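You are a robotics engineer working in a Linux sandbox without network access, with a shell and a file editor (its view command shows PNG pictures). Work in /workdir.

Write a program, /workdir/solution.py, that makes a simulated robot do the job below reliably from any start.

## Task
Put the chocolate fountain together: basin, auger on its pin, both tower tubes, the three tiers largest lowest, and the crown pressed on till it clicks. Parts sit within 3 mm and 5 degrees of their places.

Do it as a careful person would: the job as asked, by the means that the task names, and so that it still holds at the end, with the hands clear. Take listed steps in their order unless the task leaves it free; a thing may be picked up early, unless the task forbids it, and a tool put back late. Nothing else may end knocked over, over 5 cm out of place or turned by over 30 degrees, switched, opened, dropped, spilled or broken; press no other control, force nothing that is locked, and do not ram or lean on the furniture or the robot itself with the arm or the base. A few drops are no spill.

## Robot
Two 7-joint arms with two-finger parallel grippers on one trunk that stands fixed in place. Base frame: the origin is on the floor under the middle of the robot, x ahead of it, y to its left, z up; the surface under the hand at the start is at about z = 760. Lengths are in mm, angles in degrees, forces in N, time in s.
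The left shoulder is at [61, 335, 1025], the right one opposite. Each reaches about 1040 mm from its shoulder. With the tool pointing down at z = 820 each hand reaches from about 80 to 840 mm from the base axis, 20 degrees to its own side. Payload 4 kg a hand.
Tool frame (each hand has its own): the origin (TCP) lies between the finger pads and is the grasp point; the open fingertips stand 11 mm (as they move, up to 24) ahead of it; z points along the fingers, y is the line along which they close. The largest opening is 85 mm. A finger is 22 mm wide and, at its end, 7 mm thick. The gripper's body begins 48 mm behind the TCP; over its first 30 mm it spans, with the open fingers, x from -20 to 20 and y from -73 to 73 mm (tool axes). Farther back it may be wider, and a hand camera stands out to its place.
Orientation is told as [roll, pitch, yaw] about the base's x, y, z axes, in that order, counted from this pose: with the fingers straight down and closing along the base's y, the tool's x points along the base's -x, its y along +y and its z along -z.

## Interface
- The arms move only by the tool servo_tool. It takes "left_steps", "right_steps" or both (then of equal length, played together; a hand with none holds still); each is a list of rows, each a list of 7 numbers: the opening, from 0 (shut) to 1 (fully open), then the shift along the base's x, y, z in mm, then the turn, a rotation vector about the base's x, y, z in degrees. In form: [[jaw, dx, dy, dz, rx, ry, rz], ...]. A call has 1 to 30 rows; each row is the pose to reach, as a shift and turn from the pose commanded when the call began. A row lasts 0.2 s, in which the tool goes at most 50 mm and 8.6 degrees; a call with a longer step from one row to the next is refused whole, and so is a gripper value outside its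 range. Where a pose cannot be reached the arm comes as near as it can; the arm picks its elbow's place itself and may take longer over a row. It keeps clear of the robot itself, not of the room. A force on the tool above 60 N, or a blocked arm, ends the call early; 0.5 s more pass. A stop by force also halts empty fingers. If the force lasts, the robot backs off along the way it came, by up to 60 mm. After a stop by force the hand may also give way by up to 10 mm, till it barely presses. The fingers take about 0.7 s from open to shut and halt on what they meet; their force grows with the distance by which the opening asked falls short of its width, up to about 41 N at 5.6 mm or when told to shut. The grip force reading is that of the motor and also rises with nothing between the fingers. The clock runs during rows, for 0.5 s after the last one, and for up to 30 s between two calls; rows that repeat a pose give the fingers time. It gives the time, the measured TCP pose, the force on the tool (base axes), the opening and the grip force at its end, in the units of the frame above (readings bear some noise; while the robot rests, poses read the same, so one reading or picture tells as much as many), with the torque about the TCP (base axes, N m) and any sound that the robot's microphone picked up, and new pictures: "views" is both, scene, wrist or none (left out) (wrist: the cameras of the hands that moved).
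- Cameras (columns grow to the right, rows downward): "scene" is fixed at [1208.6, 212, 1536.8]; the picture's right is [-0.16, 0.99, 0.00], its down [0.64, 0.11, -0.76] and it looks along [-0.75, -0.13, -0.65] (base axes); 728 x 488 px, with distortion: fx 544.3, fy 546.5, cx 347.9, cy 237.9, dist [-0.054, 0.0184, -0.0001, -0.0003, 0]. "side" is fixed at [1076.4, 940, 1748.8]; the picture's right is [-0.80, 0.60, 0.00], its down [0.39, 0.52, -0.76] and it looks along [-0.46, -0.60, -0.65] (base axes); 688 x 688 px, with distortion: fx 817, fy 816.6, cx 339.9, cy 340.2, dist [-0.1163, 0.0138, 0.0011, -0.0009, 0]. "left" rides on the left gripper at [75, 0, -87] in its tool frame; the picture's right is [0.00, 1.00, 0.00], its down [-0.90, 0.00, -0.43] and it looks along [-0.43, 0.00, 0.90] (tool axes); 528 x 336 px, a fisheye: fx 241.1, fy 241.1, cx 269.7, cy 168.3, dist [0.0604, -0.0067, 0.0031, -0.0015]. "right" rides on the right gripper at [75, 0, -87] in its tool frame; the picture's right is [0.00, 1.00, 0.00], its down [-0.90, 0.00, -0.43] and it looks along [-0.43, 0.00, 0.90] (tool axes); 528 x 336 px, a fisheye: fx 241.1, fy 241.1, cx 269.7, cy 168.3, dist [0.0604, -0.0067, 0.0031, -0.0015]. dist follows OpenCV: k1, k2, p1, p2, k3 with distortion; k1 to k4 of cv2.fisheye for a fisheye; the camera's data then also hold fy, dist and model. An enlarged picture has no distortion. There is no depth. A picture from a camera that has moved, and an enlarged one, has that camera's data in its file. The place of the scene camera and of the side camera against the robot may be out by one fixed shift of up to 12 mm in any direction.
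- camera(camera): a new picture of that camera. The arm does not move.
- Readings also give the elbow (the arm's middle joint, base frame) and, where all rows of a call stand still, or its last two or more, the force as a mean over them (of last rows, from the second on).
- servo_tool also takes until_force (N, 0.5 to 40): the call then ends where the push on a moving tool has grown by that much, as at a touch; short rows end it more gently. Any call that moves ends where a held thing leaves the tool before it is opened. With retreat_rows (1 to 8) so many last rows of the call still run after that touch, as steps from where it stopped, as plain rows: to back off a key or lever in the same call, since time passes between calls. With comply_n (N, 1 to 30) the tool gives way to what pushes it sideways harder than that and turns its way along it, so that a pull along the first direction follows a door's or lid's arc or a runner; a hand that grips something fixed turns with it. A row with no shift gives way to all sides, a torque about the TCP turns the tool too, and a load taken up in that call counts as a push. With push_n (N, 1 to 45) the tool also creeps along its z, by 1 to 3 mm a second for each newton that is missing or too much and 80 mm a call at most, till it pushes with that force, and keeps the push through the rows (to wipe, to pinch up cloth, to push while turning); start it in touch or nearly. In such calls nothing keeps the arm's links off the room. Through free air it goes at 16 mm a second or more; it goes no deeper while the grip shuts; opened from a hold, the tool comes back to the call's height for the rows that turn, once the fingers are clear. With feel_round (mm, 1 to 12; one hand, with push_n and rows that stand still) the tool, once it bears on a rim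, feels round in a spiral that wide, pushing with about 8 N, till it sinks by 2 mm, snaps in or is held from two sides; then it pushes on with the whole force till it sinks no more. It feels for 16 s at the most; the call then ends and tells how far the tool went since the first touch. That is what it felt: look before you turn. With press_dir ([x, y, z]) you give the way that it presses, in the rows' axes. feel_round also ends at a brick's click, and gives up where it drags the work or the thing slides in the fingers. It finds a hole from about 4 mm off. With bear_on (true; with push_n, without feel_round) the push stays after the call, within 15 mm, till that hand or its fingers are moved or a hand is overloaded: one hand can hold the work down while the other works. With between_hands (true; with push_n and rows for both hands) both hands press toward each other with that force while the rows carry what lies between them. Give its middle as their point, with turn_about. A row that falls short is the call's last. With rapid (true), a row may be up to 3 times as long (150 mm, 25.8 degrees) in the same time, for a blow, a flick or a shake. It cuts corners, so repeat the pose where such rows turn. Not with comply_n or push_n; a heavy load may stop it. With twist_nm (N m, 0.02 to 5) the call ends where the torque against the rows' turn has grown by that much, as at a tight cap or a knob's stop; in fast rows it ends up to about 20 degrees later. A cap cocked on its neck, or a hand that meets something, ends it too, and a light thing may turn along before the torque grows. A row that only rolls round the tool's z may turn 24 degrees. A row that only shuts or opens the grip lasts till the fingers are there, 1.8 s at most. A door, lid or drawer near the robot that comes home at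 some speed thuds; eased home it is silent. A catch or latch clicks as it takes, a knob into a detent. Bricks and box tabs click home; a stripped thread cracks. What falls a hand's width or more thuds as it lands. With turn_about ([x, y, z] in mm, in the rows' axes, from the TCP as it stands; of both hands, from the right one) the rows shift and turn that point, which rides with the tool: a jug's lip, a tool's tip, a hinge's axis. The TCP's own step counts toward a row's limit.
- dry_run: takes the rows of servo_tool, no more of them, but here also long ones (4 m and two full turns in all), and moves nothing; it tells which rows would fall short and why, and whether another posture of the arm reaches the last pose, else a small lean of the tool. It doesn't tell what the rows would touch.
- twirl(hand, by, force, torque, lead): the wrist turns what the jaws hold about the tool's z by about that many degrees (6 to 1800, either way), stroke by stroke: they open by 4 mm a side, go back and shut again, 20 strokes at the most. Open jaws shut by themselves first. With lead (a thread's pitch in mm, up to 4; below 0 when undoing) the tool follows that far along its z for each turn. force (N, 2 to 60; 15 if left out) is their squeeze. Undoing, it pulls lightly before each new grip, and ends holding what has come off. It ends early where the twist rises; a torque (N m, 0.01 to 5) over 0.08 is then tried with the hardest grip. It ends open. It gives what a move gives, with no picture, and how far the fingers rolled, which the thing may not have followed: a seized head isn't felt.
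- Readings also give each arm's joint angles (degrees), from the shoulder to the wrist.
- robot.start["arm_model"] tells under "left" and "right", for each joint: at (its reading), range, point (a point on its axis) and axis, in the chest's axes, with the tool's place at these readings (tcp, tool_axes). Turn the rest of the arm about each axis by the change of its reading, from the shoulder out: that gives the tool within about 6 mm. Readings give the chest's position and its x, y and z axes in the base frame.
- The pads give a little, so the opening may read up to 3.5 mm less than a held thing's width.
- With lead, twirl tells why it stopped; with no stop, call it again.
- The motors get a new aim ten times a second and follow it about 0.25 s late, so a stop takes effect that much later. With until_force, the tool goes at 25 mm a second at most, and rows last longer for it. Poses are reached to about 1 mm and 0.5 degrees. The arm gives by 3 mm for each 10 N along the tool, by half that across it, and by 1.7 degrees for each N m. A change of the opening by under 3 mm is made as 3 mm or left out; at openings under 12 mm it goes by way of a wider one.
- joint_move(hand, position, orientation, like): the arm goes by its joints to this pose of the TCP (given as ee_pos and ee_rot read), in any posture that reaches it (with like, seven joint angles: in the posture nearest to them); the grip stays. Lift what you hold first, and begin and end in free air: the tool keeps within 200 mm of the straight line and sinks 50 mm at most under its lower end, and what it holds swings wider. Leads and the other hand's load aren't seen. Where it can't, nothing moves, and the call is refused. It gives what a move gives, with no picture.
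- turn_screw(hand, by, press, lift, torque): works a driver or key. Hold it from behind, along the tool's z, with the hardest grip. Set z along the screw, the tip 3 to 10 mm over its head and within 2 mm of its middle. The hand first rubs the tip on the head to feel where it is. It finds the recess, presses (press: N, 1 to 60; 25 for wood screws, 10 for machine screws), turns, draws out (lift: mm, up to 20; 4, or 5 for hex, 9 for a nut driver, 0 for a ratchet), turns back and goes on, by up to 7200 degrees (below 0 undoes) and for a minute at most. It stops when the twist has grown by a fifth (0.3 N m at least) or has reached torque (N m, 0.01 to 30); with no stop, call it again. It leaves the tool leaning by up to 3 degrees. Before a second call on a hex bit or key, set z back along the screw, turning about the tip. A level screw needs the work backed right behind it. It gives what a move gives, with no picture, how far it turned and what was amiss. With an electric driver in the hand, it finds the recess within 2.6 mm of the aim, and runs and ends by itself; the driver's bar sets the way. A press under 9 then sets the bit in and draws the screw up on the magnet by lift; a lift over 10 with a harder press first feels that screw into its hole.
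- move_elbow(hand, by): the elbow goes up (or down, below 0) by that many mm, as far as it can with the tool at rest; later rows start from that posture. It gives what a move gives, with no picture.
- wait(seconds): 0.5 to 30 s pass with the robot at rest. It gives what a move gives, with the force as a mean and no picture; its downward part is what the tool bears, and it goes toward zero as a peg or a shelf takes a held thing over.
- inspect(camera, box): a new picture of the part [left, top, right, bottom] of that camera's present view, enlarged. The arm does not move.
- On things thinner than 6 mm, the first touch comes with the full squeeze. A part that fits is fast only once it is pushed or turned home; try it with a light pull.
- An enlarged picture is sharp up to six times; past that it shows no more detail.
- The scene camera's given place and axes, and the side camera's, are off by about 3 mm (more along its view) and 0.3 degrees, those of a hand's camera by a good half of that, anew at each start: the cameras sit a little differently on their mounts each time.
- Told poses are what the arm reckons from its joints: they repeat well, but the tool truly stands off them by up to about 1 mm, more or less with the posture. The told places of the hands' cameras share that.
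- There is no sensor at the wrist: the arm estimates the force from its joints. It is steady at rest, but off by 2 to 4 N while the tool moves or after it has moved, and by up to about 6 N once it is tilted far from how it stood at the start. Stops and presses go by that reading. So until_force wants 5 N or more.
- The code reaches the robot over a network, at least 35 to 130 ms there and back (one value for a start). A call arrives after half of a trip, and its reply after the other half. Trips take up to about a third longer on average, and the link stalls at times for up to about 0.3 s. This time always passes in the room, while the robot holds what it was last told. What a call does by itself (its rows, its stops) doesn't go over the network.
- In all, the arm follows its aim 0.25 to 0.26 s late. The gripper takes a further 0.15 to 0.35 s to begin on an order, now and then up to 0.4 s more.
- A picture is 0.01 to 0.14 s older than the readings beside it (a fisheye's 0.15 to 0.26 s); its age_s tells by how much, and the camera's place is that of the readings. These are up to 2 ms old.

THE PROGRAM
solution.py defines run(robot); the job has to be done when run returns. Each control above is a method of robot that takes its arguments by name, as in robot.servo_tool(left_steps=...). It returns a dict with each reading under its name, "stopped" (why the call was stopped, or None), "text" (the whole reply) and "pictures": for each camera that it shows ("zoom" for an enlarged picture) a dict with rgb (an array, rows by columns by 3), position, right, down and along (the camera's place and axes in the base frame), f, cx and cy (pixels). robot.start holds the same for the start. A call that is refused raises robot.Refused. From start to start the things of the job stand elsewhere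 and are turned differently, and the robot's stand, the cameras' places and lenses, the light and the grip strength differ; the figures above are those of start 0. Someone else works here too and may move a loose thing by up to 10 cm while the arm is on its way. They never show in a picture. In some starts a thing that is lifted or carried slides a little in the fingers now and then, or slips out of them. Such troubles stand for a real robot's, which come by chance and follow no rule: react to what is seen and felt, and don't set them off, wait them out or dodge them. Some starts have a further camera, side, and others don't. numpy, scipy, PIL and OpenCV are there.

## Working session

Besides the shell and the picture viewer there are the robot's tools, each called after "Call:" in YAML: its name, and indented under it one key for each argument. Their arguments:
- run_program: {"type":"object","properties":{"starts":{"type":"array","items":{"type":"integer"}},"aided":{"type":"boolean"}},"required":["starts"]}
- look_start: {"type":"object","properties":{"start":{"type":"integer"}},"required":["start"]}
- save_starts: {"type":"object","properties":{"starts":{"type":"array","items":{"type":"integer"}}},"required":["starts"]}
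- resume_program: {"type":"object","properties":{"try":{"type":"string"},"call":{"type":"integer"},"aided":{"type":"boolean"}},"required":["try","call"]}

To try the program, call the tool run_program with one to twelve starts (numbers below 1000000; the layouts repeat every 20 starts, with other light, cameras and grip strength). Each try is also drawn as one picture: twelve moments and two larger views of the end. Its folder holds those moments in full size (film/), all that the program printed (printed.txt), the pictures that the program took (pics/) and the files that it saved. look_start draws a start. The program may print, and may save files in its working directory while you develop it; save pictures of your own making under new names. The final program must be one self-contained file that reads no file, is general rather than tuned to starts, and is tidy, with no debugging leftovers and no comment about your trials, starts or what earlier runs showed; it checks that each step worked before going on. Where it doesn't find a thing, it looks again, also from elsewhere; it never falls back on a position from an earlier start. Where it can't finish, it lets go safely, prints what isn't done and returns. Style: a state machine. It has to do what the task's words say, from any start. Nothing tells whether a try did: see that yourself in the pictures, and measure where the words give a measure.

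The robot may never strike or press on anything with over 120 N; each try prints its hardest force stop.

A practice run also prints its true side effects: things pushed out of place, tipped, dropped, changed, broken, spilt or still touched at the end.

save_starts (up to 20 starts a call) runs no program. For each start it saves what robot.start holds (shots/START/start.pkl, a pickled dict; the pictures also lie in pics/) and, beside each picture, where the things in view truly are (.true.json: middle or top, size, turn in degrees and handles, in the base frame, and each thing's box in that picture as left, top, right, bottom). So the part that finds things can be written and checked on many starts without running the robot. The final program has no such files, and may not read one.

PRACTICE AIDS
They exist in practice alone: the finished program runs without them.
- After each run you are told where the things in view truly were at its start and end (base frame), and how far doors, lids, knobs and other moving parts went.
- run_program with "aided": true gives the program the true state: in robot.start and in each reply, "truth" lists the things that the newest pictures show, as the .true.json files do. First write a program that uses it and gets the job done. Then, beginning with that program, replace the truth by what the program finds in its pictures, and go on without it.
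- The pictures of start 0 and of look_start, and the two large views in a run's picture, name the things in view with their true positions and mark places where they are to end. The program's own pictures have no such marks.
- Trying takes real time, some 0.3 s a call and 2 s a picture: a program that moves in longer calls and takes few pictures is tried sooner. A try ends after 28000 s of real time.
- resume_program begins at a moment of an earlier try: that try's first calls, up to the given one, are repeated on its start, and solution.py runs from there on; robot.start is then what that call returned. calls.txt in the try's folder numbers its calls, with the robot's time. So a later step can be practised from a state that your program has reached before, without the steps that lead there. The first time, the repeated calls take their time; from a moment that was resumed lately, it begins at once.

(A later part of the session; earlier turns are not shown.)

Call:
run_program:
  starts: [147,155,156,157,158,159,160,161,162,163,164]

```text
start 147: the program ran to its end; ended at 1211 s after 623 calls; force stops 0; side effects: none; picture: runs/044_start147/film.png
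truly, at the start (base frame, mm): fountain basin middle [487.0, 268.0, 778.0], turned -74.0 degrees; auger middle [520.0, -80.0, 842.0], turned -90.0 degrees; wide tower tube middle [481.0, -334.0, 798.0], turned 103.0 degrees; large fountain tier middle [462.0, 544.0, 779.0], turned 86.0 degrees; narrow tower tube middle [544.0, -268.0, 804.0], turned 105.0 degrees; medium fountain tier middle [419.0, -83.0, 780.0], turned -88.0 degrees; small fountain tier middle [434.0, -187.0, 777.0], turned -91.0 degrees; fountain crown middle [400.0, -299.0, 771.0], turned 16.0 degrees; chocolate fountain base middle [455.0, 70.0, 802.0], turned -90.0 degrees; turntable plate middle [712.0, 220.0, 871.0], turned to -0.0 degrees (shut 0.0, open 360.0); spray bottle trigger middle [678.0, -358.0, 985.0], turned to -0.0 degrees (shut 0.0, open 20.0); brown tape roll middle [645.0, -20.0, 772.0], turned 110.0 degrees; cake turntable middle [712.0, 220.0, 807.0], turned 90.0 degrees; drying stand middle [520.0, -140.0, 773.0], turned -90.0 degrees; clear tape roll middle [660.0, -150.0, 772.0], turned 110.0 degrees; spray bottle middle [660.0, -390.0, 895.0], turned -120.0 degrees
truly, at the end (base frame, mm): fountain basin middle [455.0, 71.0, 828.0], turned -104.0 degrees; auger middle [455.0, 70.0, 896.0], turned -91.0 degrees; wide tower tube middle [455.0, 71.0, 851.0], turned 101.0 degrees; large fountain tier middle [455.0, 71.0, 866.0], turned 75.0 degrees; narrow tower tube middle [455.0, 70.0, 919.0], turned 165.0 degrees; medium fountain tier middle [455.0, 70.0, 906.0], turned -88.0 degrees; small fountain tier middle [455.0, 70.0, 933.0], turned -91.0 degrees; fountain crown middle [455.0, 70.0, 963.0], turned 62.0 degrees
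truly, parts that move: turntable plate turns from 0 (shut) to 360 (open) degrees: -0 at the start, -0 to -0 on the way, -0 at the end; spray bottle trigger turns from 0 (shut) to 20 (open) degrees: -0 at the start, -0 to -0 on the way, -0 at the end
large tier: it is no longer where it was
crown: stopped in row 8 (right hand): the held thing left the tool; the commanded pose is now the measured one
The fountain is together.

start 155: the program ran to its end; ended at 1214 s after 618 calls; force stops 0; side effects: none; picture: runs/044_start155/film.png
truly, at the start (base frame, mm): fountain basin middle [462.0, 241.0, 778.0], turned 1.0 degrees; auger middle [478.0, -98.0, 842.0], turned -96.0 degrees; wide tower tube middle [475.0, -312.0, 798.0], turned -157.0 degrees; large fountain tier middle [426.0, 446.0, 779.0], turned -105.0 degrees; narrow tower tube middle [567.0, -225.0, 777.0], turned 79.0 degrees; medium fountain tier middle [353.0, -83.0, 780.0], turned -90.0 degrees; small fountain tier middle [356.0, -248.0, 777.0], turned -76.0 degrees; fountain crown middle [379.0, -387.0, 771.0], turned 137.0 degrees; spray bottle trigger middle [628.0, -358.0, 985.0], turned to -0.0 degrees (shut 0.0, open 20.0); spray bottle middle [610.0, -390.0, 895.0], turned -120.0 degrees; chocolate fountain base middle [405.0, 70.0, 802.0], turned -90.0 degrees; drying stand middle [472.0, -158.0, 773.0], turned -96.0 degrees; clear tape roll middle [610.0, -150.0, 772.0], turned 110.0 degrees; brown tape roll middle [595.0, -20.0, 772.0], turned 110.0 degrees; sponge middle [750.0, -300.0, 776.0]; turntable plate middle [662.0, 220.0, 871.0], turned to -0.0 degrees (shut 0.0, open 360.0)
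truly, at the end (base frame, mm): fountain basin middle [404.0, 70.0, 828.0], turned -13.0 degrees; auger middle [405.0, 70.0, 896.0], turned -91.0 degrees; wide tower tube middle [404.0, 70.0, 851.0], turned -136.0 degrees; large fountain tier middle [403.0, 70.0, 866.0], turned -123.0 degrees; narrow tower tube middle [404.0, 70.0, 919.0], turned 146.0 degrees; medium fountain tier middle [404.0, 71.0, 906.0], turned -85.0 degrees; small fountain tier middle [404.0, 70.0, 933.0], turned -117.0 degrees; fountain crown middle [404.0, 70.0, 963.0], turned -133.0 degrees; spray bottle trigger middle [628.0, -358.0, 985.0], turned to -0.0 degrees (shut 0.0, open 20.0); spray bottle middle [610.0, -390.0, 895.0], turned -120.0 degrees
truly, parts that move: spray bottle trigger turns from 0 (shut) to 20 (open) degrees: -0 at the start, -0 to -0 on the way, -0 at the end; turntable plate turns from 0 (shut) to 360 (open) degrees: -0 at the start, -0 to -0 on the way, -0 at the end
medium tier: it is no longer where it was
small tier: stopped in row 6 (right hand): the held thing left the tool; the commanded pose is now the measured one
The fountain is together.

start 156: the program ran to its end; ended at 1178 s after 610 calls; force stops 0; side effects: none; picture: runs/044_start156/film.png
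truly, at the start (base frame, mm): fountain basin middle [511.0, 278.0, 778.0], turned 163.0 degrees; auger middle [577.0, -90.0, 842.0], turned -91.0 degrees; wide tower tube middle [626.0, -286.0, 782.0], turned 26.0 degrees; large fountain tier middle [499.0, 510.0, 779.0], turned -71.0 degrees; narrow tower tube middle [424.0, -347.0, 804.0], turned -23.0 degrees; medium fountain tier middle [445.0, -85.0, 780.0], turned -98.0 degrees; small fountain tier middle [439.0, -229.0, 777.0], turned -100.0 degrees; fountain crown middle [536.0, -383.0, 771.0], turned 90.0 degrees; chocolate fountain base middle [505.0, 70.0, 802.0], turned -90.0 degrees; spray bottle trigger middle [728.0, -358.0, 985.0], turned to -0.0 degrees (shut 0.0, open 20.0); spray bottle middle [710.0, -390.0, 895.0], turned -120.0 degrees; turntable plate middle [762.0, 220.0, 871.0], turned to -0.0 degrees (shut 0.0, open 360.0); brown tape roll middle [695.0, -20.0, 772.0], turned 110.0 degrees; drying stand middle [575.0, -150.0, 773.0], turned -91.0 degrees; cake turntable middle [762.0, 220.0, 807.0], turned 90.0 degrees; clear tape roll middle [710.0, -150.0, 772.0], turned 110.0 degrees
truly, at the end (base frame, mm): fountain basin middle [505.0, 70.0, 828.0], turned 133.0 degrees; auger middle [505.0, 70.0, 896.0], turned -90.0 degrees; wide tower tube middle [505.0, 70.0, 851.0], turned 42.0 degrees; large fountain tier middle [505.0, 70.0, 866.0], turned -86.0 degrees; narrow tower tube middle [505.0, 71.0, 919.0], turned -31.0 degrees; medium fountain tier middle [504.0, 71.0, 906.0], turned -83.0 degrees; small fountain tier middle [505.0, 71.0, 933.0], turned -128.0 degrees; fountain crown middle [505.0, 71.0, 963.0], turned 180.0 degrees
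truly, parts that move: spray bottle trigger turns from 0 (shut) to 20 (open) degrees: -0 at the start, -0 to -0 on the way, -0 at the end; turntable plate turns from 0 (shut) to 360 (open) degrees: -0 at the start, -0 to -0 on the way, -0 at the end
small tier: stopped in row 3 (right hand): the held thing left the tool; the commanded pose is now the measured one
small tier: it is no longer where it was
The fountain is together.

start 157: the program ran to its end; ended at 983 s after 536 calls; force stops 0; side effects: none; picture: runs/044_start157/film.png
truly, at the start (base frame, mm): fountain basin middle [482.0, 335.0, 778.0], turned -127.0 degrees; auger middle [504.0, -54.0, 842.0], turned -83.0 degrees; wide tower tube middle [358.0, -319.0, 798.0], turned -169.0 degrees; large fountain tier middle [462.0, 600.0, 779.0], turned 107.0 degrees; narrow tower tube middle [352.0, -141.0, 804.0], turned -154.0 degrees; medium fountain tier middle [373.0, -36.0, 780.0], turned 59.0 degrees; small fountain tier middle [357.0, -224.0, 777.0], turned -173.0 degrees; fountain crown middle [506.0, -293.0, 771.0], turned -147.0 degrees; spray bottle trigger middle [678.0, -308.0, 985.0], turned to -0.0 degrees (shut 0.0, open 20.0); chocolate fountain base middle [455.0, 120.0, 802.0], turned -90.0 degrees; spray bottle middle [660.0, -340.0, 895.0], turned -120.0 degrees; turntable plate middle [712.0, 270.0, 871.0], turned to -0.0 degrees (shut 0.0, open 360.0); drying stand middle [511.0, -114.0, 773.0], turned -83.0 degrees; brown tape roll middle [645.0, 30.0, 772.0], turned 110.0 degrees; cake turntable middle [712.0, 270.0, 807.0], turned 90.0 degrees; clear tape roll middle [660.0, -100.0, 772.0], turned 110.0 degrees
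truly, at the end (base frame, mm): fountain basin middle [455.0, 120.0, 828.0], turned -167.0 degrees; auger middle [454.0, 120.0, 896.0], turned -90.0 degrees; wide tower tube middle [455.0, 120.0, 851.0], turned -169.0 degrees; large fountain tier middle [455.0, 120.0, 866.0], turned 62.0 degrees; narrow tower tube middle [455.0, 120.0, 919.0], turned 163.0 degrees; medium fountain tier middle [456.0, 120.0, 906.0], turned 45.0 degrees; small fountain tier middle [456.0, 120.0, 933.0], turned 134.0 degrees; fountain crown middle [455.0, 120.0, 963.0], turned -163.0 degrees
truly, parts that move: spray bottle trigger turns from 0 (shut) to 20 (open) degrees: -0 at the start, -0 to -0 on the way, -0 at the end; turntable plate turns from 0 (shut) to 360 (open) degrees: -0 at the start, -0 to -0 on the way, -0 at the end
small tier: stopped in row 3 (right hand): the held thing left the tool; the commanded pose is now the measured one
The fountain is together.

start 158: the program ran to its end; ended at 803 s after 464 calls; force stops 0; side effects: none; picture: runs/044_start158/film.png
truly, at the start (base frame, mm): fountain basin middle [365.0, 296.0, 778.0], turned -68.0 degrees; auger middle [420.0, -80.0, 842.0], turned -90.0 degrees; wide tower tube middle [453.0, -267.0, 798.0], turned 62.0 degrees; large fountain tier middle [338.0, 498.0, 779.0], turned -178.0 degrees; narrow tower tube middle [394.0, -166.0, 816.0], turned -55.0 degrees; medium fountain tier middle [288.0, -78.0, 780.0], turned 11.0 degrees; small fountain tier middle [305.0, -197.0, 777.0], turned 92.0 degrees; fountain crown middle [328.0, -293.0, 771.0], turned -22.0 degrees; spray bottle trigger middle [578.0, -358.0, 985.0], turned to -0.0 degrees (shut 0.0, open 20.0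); turntable plate middle [612.0, 220.0, 871.0], turned to -0.0 degrees (shut 0.0, open 360.0); spray bottle middle [560.0, -390.0, 895.0], turned -120.0 degrees; drying stand middle [420.0, -140.0, 773.0], turned -90.0 degrees; chocolate fountain base middle [355.0, 70.0, 802.0], turned -90.0 degrees; clear tape roll middle [560.0, -150.0, 772.0], turned 110.0 degrees; cake turntable middle [612.0, 220.0, 807.0], turned 90.0 degrees; brown tape roll middle [545.0, -20.0, 772.0], turned 110.0 degrees
truly, at the end (base frame, mm): fountain basin middle [355.0, 70.0, 828.0], turned -113.0 degrees; auger middle [355.0, 70.0, 896.0], turned -91.0 degrees; wide tower tube middle [355.0, 71.0, 851.0], turned 91.0 degrees; large fountain tier middle [355.0, 70.0, 866.0], turned 167.0 degrees; narrow tower tube middle [354.0, 71.0, 919.0], turned -40.0 degrees; medium fountain tier middle [354.0, 71.0, 906.0], turned -4.0 degrees; small fountain tier middle [354.0, 70.0, 933.0], turned 47.0 degrees; fountain crown middle [354.0, 71.0, 963.0], turned 54.0 degrees; spray bottle trigger middle [578.0, -358.0, 985.0], turned to -0.0 degrees (shut 0.0, open 20.0); spray bottle middle [560.0, -390.0, 895.0], turned -120.0 degrees; tape hub middle [565.0, 485.0, 781.0], turned 120.0 degrees; sprinkles pouch middle [623.0, 587.0, 835.0], turned 128.0 degrees
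truly, parts that move: spray bottle trigger turns from 0 (shut) to 20 (open) degrees: -0 at the start, -0 to -0 on the way, -0 at the end; turntable plate turns from 0 (shut) to 360 (open) degrees: -0 at the start, -0 to -0 on the way, -0 at the end
The fountain is together.

start 159: the program ran to its end; ended at 855 s after 488 calls; force stops 0; side effects: none; picture: runs/044_start159/film.png
truly, at the start (base frame, mm): fountain basin middle [424.0, 152.0, 778.0], turned -86.0 degrees; auger middle [465.0, -175.0, 842.0], turned -93.0 degrees; wide tower tube middle [462.0, -235.0, 810.0], turned -93.0 degrees; large fountain tier middle [420.0, 351.0, 779.0], turned -46.0 degrees; narrow tower tube middle [511.0, -361.0, 804.0], turned -79.0 degrees; medium fountain tier middle [362.0, -195.0, 780.0], turned -87.0 degrees; small fountain tier middle [361.0, -312.0, 777.0], turned -82.0 degrees; fountain crown middle [424.0, -450.0, 771.0], turned -83.0 degrees; spray bottle trigger middle [629.0, -458.0, 985.0], turned to -0.0 degrees (shut 0.0, open 20.0); turntable plate middle [662.0, 120.0, 871.0], turned to -0.0 degrees (shut 0.0, open 360.0); chocolate fountain base middle [405.0, -30.0, 802.0], turned -90.0 degrees; brown tape roll middle [595.0, -120.0, 772.0], turned 110.0 degrees; cake turntable middle [662.0, 120.0, 807.0], turned 90.0 degrees; spray bottle middle [610.0, -490.0, 895.0], turned -120.0 degrees; drying stand middle [462.0, -235.0, 773.0], turned -93.0 degrees; clear tape roll middle [610.0, -250.0, 772.0], turned 110.0 degrees
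truly, at the end (base frame, mm): fountain basin middle [406.0, -30.0, 828.0], turned -131.0 degrees; auger middle [405.0, -30.0, 896.0], turned -92.0 degrees; wide tower tube middle [405.0, -30.0, 851.0], turned -47.0 degrees; large fountain tier middle [405.0, -31.0, 866.0], turned -47.0 degrees; narrow tower tube middle [405.0, -30.0, 919.0], turned -4.0 degrees; medium fountain tier middle [405.0, -31.0, 906.0], turned -148.0 degrees; small fountain tier middle [404.0, -31.0, 933.0], turned -68.0 degrees; fountain crown middle [405.0, -30.0, 963.0], turned 11.0 degrees; spray bottle trigger middle [629.0, -458.0, 985.0], turned to -0.0 degrees (shut 0.0, open 20.0); bucket lid middle [456.0, 903.0, 1038.0], turned 90.0 degrees; spray bottle middle [610.0, -490.0, 895.0], turned -120.0 degrees
truly, parts that move: spray bottle trigger turns from 0 (shut) to 20 (open) degrees: -0 at the start, -0 to -0 on the way, -0 at the end; turntable plate turns from 0 (shut) to 360 (open) degrees: -0 at the start, -0 to -0 on the way, -0 at the end
The fountain is together.

start 160: the program ran to its end; ended at 965 s after 533 calls; force stops 0; side effects: none; picture: runs/044_start160/film.png
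truly, at the start (base frame, mm): fountain basin middle [534.0, 308.0, 778.0], turned -83.0 degrees; auger middle [568.0, -77.0, 842.0], turned -85.0 degrees; wide tower tube middle [520.0, -178.0, 798.0], turned -122.0 degrees; large fountain tier middle [565.0, 526.0, 779.0], turned -62.0 degrees; narrow tower tube middle [503.0, -376.0, 804.0], turned 84.0 degrees; medium fountain tier middle [463.0, -74.0, 780.0], turned -86.0 degrees; small fountain tier middle [572.0, -293.0, 777.0], turned -89.0 degrees; fountain crown middle [425.0, -242.0, 771.0], turned -155.0 degrees; spray bottle trigger middle [728.0, -358.0, 985.0], turned to -0.0 degrees (shut 0.0, open 20.0); chocolate fountain base middle [505.0, 70.0, 802.0], turned -90.0 degrees; drying stand middle [573.0, -136.0, 773.0], turned -85.0 degrees; spray bottle middle [710.0, -390.0, 895.0], turned -120.0 degrees; clear tape roll middle [710.0, -150.0, 772.0], turned 110.0 degrees; turntable plate middle [762.0, 220.0, 871.0], turned to -0.0 degrees (shut 0.0, open 360.0); brown tape roll middle [695.0, -20.0, 772.0], turned 110.0 degrees; cake turntable middle [762.0, 220.0, 807.0], turned 90.0 degrees
truly, at the end (base frame, mm): fountain basin middle [505.0, 70.0, 828.0], turned -128.0 degrees; auger middle [505.0, 70.0, 896.0], turned -89.0 degrees; wide tower tube middle [505.0, 70.0, 851.0], turned -76.0 degrees; large fountain tier middle [505.0, 70.0, 866.0], turned -92.0 degrees; narrow tower tube middle [505.0, 71.0, 919.0], turned 174.0 degrees; medium fountain tier middle [504.0, 71.0, 906.0], turned -86.0 degrees; small fountain tier middle [505.0, 71.0, 933.0], turned -103.0 degrees; fountain crown middle [505.0, 71.0, 963.0], turned -106.0 degrees
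truly, parts that move: spray bottle trigger turns from 0 (shut) to 20 (open) degrees: -0 at the start, -0 to -0 on the way, -0 at the end; turntable plate turns from 0 (shut) to 360 (open) degrees: -0 at the start, -0 to -0 on the way, -0 at the end
small tier: it is no longer where it was
The fountain is together.

start 161: the program ran to its end; ended at 971 s after 541 calls; force stops 0; side effects: none; picture: runs/044_start161/film.png
truly, at the start (base frame, mm): fountain basin middle [505.0, 246.0, 778.0], turned 161.0 degrees; auger middle [558.0, -128.0, 842.0], turned -86.0 degrees; wide tower tube middle [540.0, -230.0, 810.0], turned 61.0 degrees; large fountain tier middle [476.0, 472.0, 779.0], turned -66.0 degrees; narrow tower tube middle [595.0, -323.0, 804.0], turned -159.0 degrees; medium fountain tier middle [454.0, -128.0, 780.0], turned -89.0 degrees; small fountain tier middle [437.0, -251.0, 777.0], turned 144.0 degrees; fountain crown middle [463.0, -429.0, 771.0], turned 31.0 degrees; chocolate fountain base middle [505.0, 20.0, 802.0], turned -90.0 degrees; turntable plate middle [762.0, 170.0, 871.0], turned to -0.0 degrees (shut 0.0, open 360.0); cake turntable middle [762.0, 170.0, 807.0], turned 90.0 degrees; brown tape roll middle [695.0, -70.0, 772.0], turned 110.0 degrees; drying stand middle [562.0, -188.0, 773.0], turned -86.0 degrees; spray bottle trigger middle [728.0, -408.0, 985.0], turned to -0.0 degrees (shut 0.0, open 20.0); clear tape roll middle [710.0, -200.0, 772.0], turned 110.0 degrees; tape hub middle [715.0, 435.0, 781.0], turned 120.0 degrees
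truly, at the end (base frame, mm): fountain basin middle [505.0, 20.0, 828.0], turned 131.0 degrees; auger middle [504.0, 19.0, 896.0], turned -90.0 degrees; wide tower tube middle [505.0, 20.0, 851.0], turned 91.0 degrees; large fountain tier middle [505.0, 20.0, 866.0], turned -64.0 degrees; narrow tower tube middle [505.0, 20.0, 919.0], turned -100.0 degrees; medium fountain tier middle [505.0, 20.0, 906.0], turned -90.0 degrees; small fountain tier middle [505.0, 20.0, 933.0], turned 114.0 degrees; fountain crown middle [505.0, 20.0, 963.0], turned 120.0 degrees
truly, parts that move: turntable plate turns from 0 (shut) to 360 (open) degrees: -0 at the start, -0 to -0 on the way, -0 at the end; spray bottle trigger turns from 0 (shut) to 20 (open) degrees: -0 at the start, -0 to -0 on the way, -0 at the end
large tier: it is no longer where it was
The fountain is together.

start 162: the program ran to its end; ended at 1344 s after 715 calls; force stops 0; side effects: none; picture: runs/044_start162/film.png
truly, at the start (base frame, mm): fountain basin middle [419.0, 262.0, 778.0], turned 159.0 degrees; auger middle [474.0, -67.0, 842.0], turned -91.0 degrees; wide tower tube middle [500.0, -261.0, 798.0], turned -2.0 degrees; large fountain tier middle [397.0, 539.0, 779.0], turned -17.0 degrees; narrow tower tube middle [338.0, -282.0, 804.0], turned -12.0 degrees; medium fountain tier middle [345.0, -90.0, 780.0], turned -90.0 degrees; small fountain tier middle [342.0, -201.0, 777.0], turned -83.0 degrees; fountain crown middle [440.0, -381.0, 771.0], turned 169.0 degrees; spray bottle trigger middle [628.0, -358.0, 985.0], turned to -0.0 degrees (shut 0.0, open 20.0); spray bottle middle [610.0, -390.0, 895.0], turned -120.0 degrees; chocolate fountain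 base middle [405.0, 70.0, 802.0], turned -90.0 degrees; turntable plate middle [662.0, 220.0, 871.0], turned to -0.0 degrees (shut 0.0, open 360.0); brown tape roll middle [595.0, -20.0, 772.0], turned 110.0 degrees; cake turntable middle [662.0, 220.0, 807.0], turned 90.0 degrees; clear tape roll middle [610.0, -150.0, 772.0], turned 110.0 degrees; drying stand middle [473.0, -127.0, 773.0], turned -91.0 degrees
truly, at the end (base frame, mm): fountain basin middle [405.0, 70.0, 828.0], turned 124.0 degrees; auger middle [405.0, 70.0, 896.0], turned -91.0 degrees; wide tower tube middle [405.0, 69.0, 851.0], turned 67.0 degrees; large fountain tier middle [405.0, 69.0, 866.0], turned -10.0 degrees; narrow tower tube middle [405.0, 69.0, 919.0], turned -27.0 degrees; medium fountain tier middle [405.0, 70.0, 906.0], turned -105.0 degrees; small fountain tier middle [405.0, 70.0, 933.0], turned -113.0 degrees; fountain crown middle [405.0, 69.0, 963.0], turned -91.0 degrees; spray bottle trigger middle [628.0, -358.0, 985.0], turned to -0.0 degrees (shut 0.0, open 20.0); spray bottle middle [610.0, -390.0, 895.0], turned -120.0 degrees
truly, parts that move: spray bottle trigger turns from 0 (shut) to 20 (open) degrees: -0 at the start, -0 to -0 on the way, -0 at the end; turntable plate turns from 0 (shut) to 360 (open) degrees: -0 at the start, -0 to -0 on the way, -0 at the end
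wide tube: it is no longer where it was
large tier: stopped in row 7 (left hand): the held thing left the tool; the commanded pose is now the measured one
large tier: stopped in row 5 (left hand): the held thing left the tool; the commanded pose is now the measured one
The fountain is together.

start 163: the program ran to its end; ended at 765 s after 461 calls; force stops 0; side effects: none; picture: runs/044_start163/film.png
truly, at the start (base frame, mm): fountain basin middle [478.0, 244.0, 778.0], turned -107.0 degrees; auger middle [505.0, -121.0, 842.0], turned -80.0 degrees; wide tower tube middle [516.0, -294.0, 798.0], turned -87.0 degrees; large fountain tier middle [428.0, 538.0, 779.0], turned -147.0 degrees; narrow tower tube middle [457.0, -409.0, 804.0], turned 149.0 degrees; medium fountain tier middle [390.0, -131.0, 780.0], turned 81.0 degrees; small fountain tier middle [411.0, -257.0, 777.0], turned -93.0 degrees; fountain crown middle [374.0, -391.0, 771.0], turned 14.0 degrees; spray bottle trigger middle [678.0, -408.0, 985.0], turned to -0.0 degrees (shut 0.0, open 20.0); chocolate fountain base middle [455.0, 20.0, 802.0], turned -90.0 degrees; spray bottle middle [660.0, -440.0, 895.0], turned -120.0 degrees; drying stand middle [515.0, -180.0, 773.0], turned -80.0 degrees; clear tape roll middle [660.0, -200.0, 772.0], turned 110.0 degrees; brown tape roll middle [645.0, -70.0, 772.0], turned 110.0 degrees; turntable plate middle [712.0, 170.0, 871.0], turned to -0.0 degrees (shut 0.0, open 360.0); sponge middle [800.0, -350.0, 776.0]
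truly, at the end (base frame, mm): fountain basin middle [455.0, 20.0, 828.0], turned -152.0 degrees; auger middle [455.0, 20.0, 896.0], turned -91.0 degrees; wide tower tube middle [455.0, 20.0, 851.0], turned -87.0 degrees; large fountain tier middle [455.0, 19.0, 866.0], turned -163.0 degrees; narrow tower tube middle [455.0, 20.0, 919.0], turned -121.0 degrees; medium fountain tier middle [455.0, 20.0, 906.0], turned 81.0 degrees; small fountain tier middle [455.0, 20.0, 933.0], turned -123.0 degrees; fountain crown middle [455.0, 20.0, 963.0], turned -1.0 degrees; spray bottle trigger middle [678.0, -408.0, 985.0], turned to -0.0 degrees (shut 0.0, open 20.0)
truly, parts that move: spray bottle trigger turns from 0 (shut) to 20 (open) degrees: -0 at the start, -0 to -0 on the way, -0 at the end; turntable plate turns from 0 (shut) to 360 (open) degrees: -0 at the start, -0 to -0 on the way, -0 at the end
The fountain is together.

start 164: the program ran to its end; ended at 986 s after 557 calls; force stops 0; side effects: none; picture: runs/044_start164/film.png
truly, at the start (base frame, mm): fountain basin middle [463.0, 289.0, 778.0], turned -77.0 degrees; auger middle [514.0, -131.0, 842.0], turned -90.0 degrees; wide tower tube middle [514.0, -191.0, 810.0], turned -90.0 degrees; large fountain tier middle [446.0, 514.0, 779.0], turned 20.0 degrees; narrow tower tube middle [514.0, -353.0, 777.0], turned 178.0 degrees; medium fountain tier middle [406.0, -141.0, 780.0], turned -85.0 degrees; small fountain tier middle [409.0, -261.0, 777.0], turned 25.0 degrees; fountain crown middle [463.0, -376.0, 771.0], turned -67.0 degrees; spray bottle trigger middle [678.0, -408.0, 985.0], turned to -0.0 degrees (shut 0.0, open 20.0); turntable plate middle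 [712.0, 170.0, 871.0], turned to -0.0 degrees (shut 0.0, open 360.0); drying stand middle [514.0, -191.0, 773.0], turned -90.0 degrees; chocolate fountain base middle [455.0, 20.0, 802.0], turned -90.0 degrees; spray bottle middle [660.0, -440.0, 895.0], turned -120.0 degrees; clear tape roll middle [660.0, -200.0, 772.0], turned 110.0 degrees; brown tape roll middle [645.0, -70.0, 772.0], turned 110.0 degrees; cake turntable middle [712.0, 170.0, 807.0], turned 90.0 degrees
truly, at the end (base frame, mm): fountain basin middle [455.0, 21.0, 828.0], turned -91.0 degrees; auger middle [455.0, 20.0, 896.0], turned -91.0 degrees; wide tower tube middle [455.0, 21.0, 851.0], turned -60.0 degrees; large fountain tier middle [456.0, 22.0, 866.0], turned 6.0 degrees; narrow tower tube middle [455.0, 21.0, 919.0], turned -104.0 degrees; medium fountain tier middle [456.0, 21.0, 906.0], turned -54.0 degrees; small fountain tier middle [455.0, 21.0, 933.0], turned 70.0 degrees; fountain crown middle [455.0, 21.0, 963.0], turned 9.0 degrees; spray bottle trigger middle [678.0, -408.0, 985.0], turned to -0.0 degrees (shut 0.0, open 20.0)
truly, parts that move: spray bottle trigger turns from 0 (shut) to 20 (open) degrees: -0 at the start, -0 to -0 on the way, -0 at the end; turntable plate turns from 0 (shut) to 360 (open) degrees: -0 at the start, -0 to -0 on the way, -0 at the end
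basin: the fingers met something on their way down to it
The fountain is together.
```

```bash
cd /workdir; md5sum solution.py dev/final_044.py runs/044_start164/solution.py; python3 -m py_compile solution.py && echo compiles; grep -n "^import\|^from" solution.py; grep -n -i "truth\|pickle\|open(\|imwrite\|imread" solution.py; for s in 147 155 156 157 158 159 160 161 162 163 164; do echo -n "$s: "; grep -c -i "snap" runs/044_start$s/calls.txt; done; tail -3 runs/044_start164/calls.txt | cut -c1-250; grep -n -i "stop" runs/044_start164/calls.txt | head -8 | cut -c1-250
```

```text
288faadd59680c2590242cf2a8a7f38d  solution.py
288faadd59680c2590242cf2a8a7f38d  dev/final_044.py
288faadd59680c2590242cf2a8a7f38d  runs/044_start164/solution.py
compiles
6:from contextlib import suppress
7:from dataclasses import dataclass
8:from functools import cache, cached_property
10:import cv2
11:import numpy as np
12:from scipy import ndimage
13:from scipy.optimize import least_squares
14:from scipy.spatial.transform import Rotation
147: 0
155: 0
156: 0
157: 0
158: 0
159: 0
160: 0
161: 0
162: 0
163: 0
164: 0
555 968.3 s inspect
556 973.5 s joint_move
557 985.9 s joint_move
```

View /workdir/runs/044_start164/film.png

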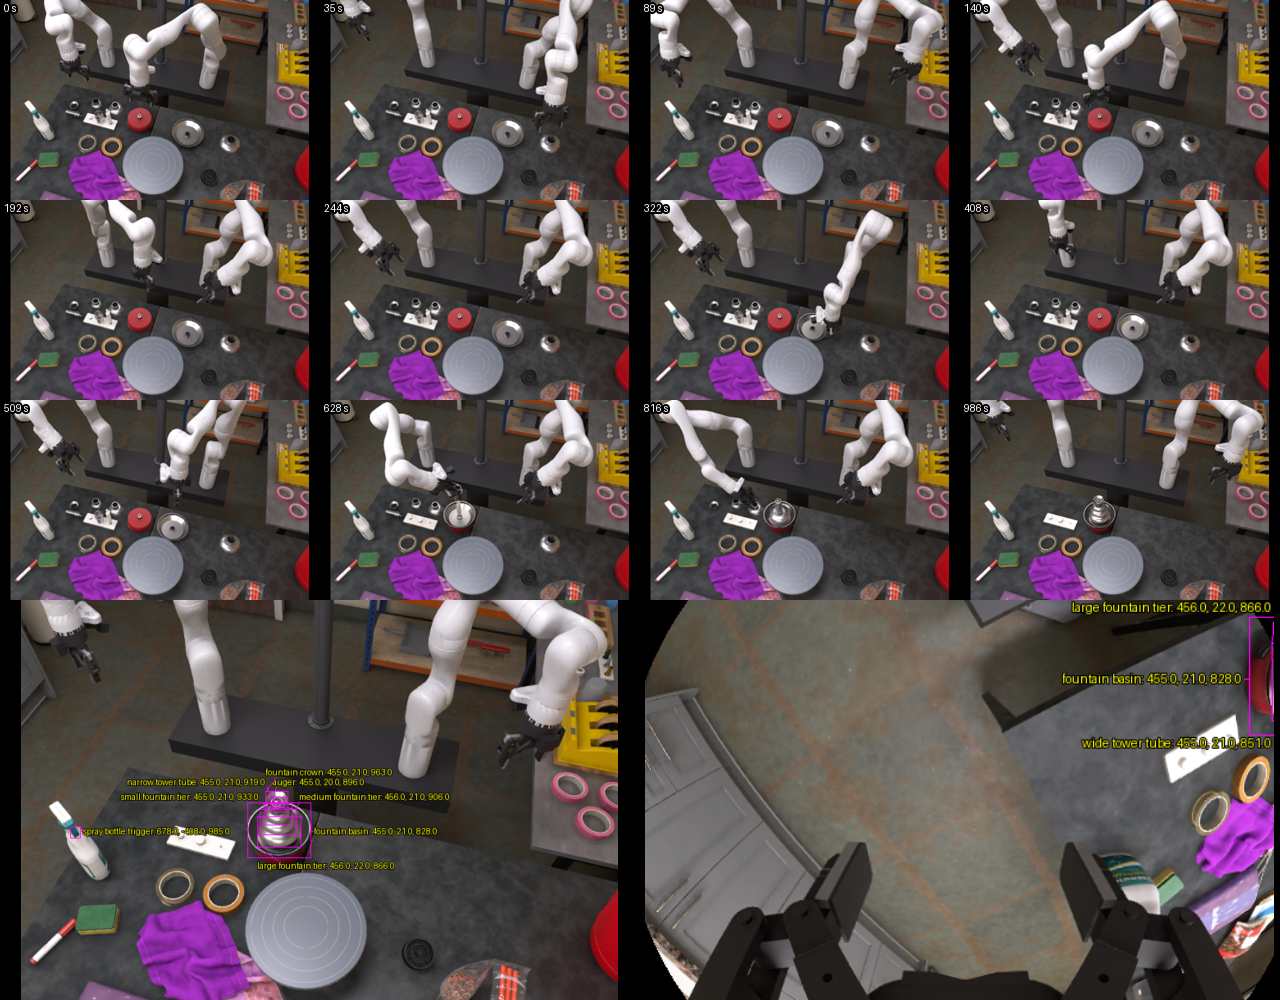

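View /workdir/runs/044_start162/film.png

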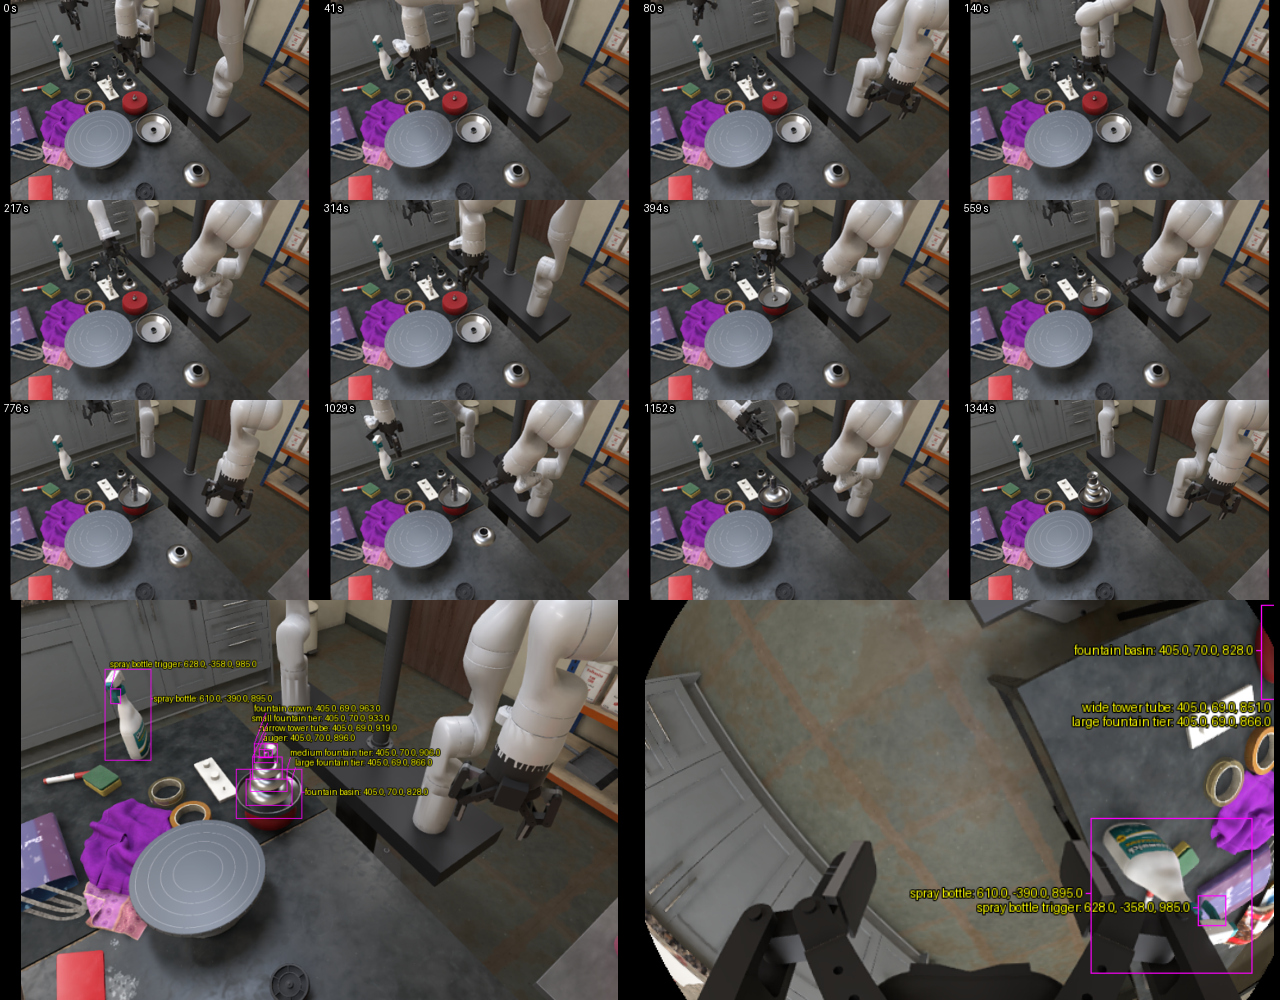

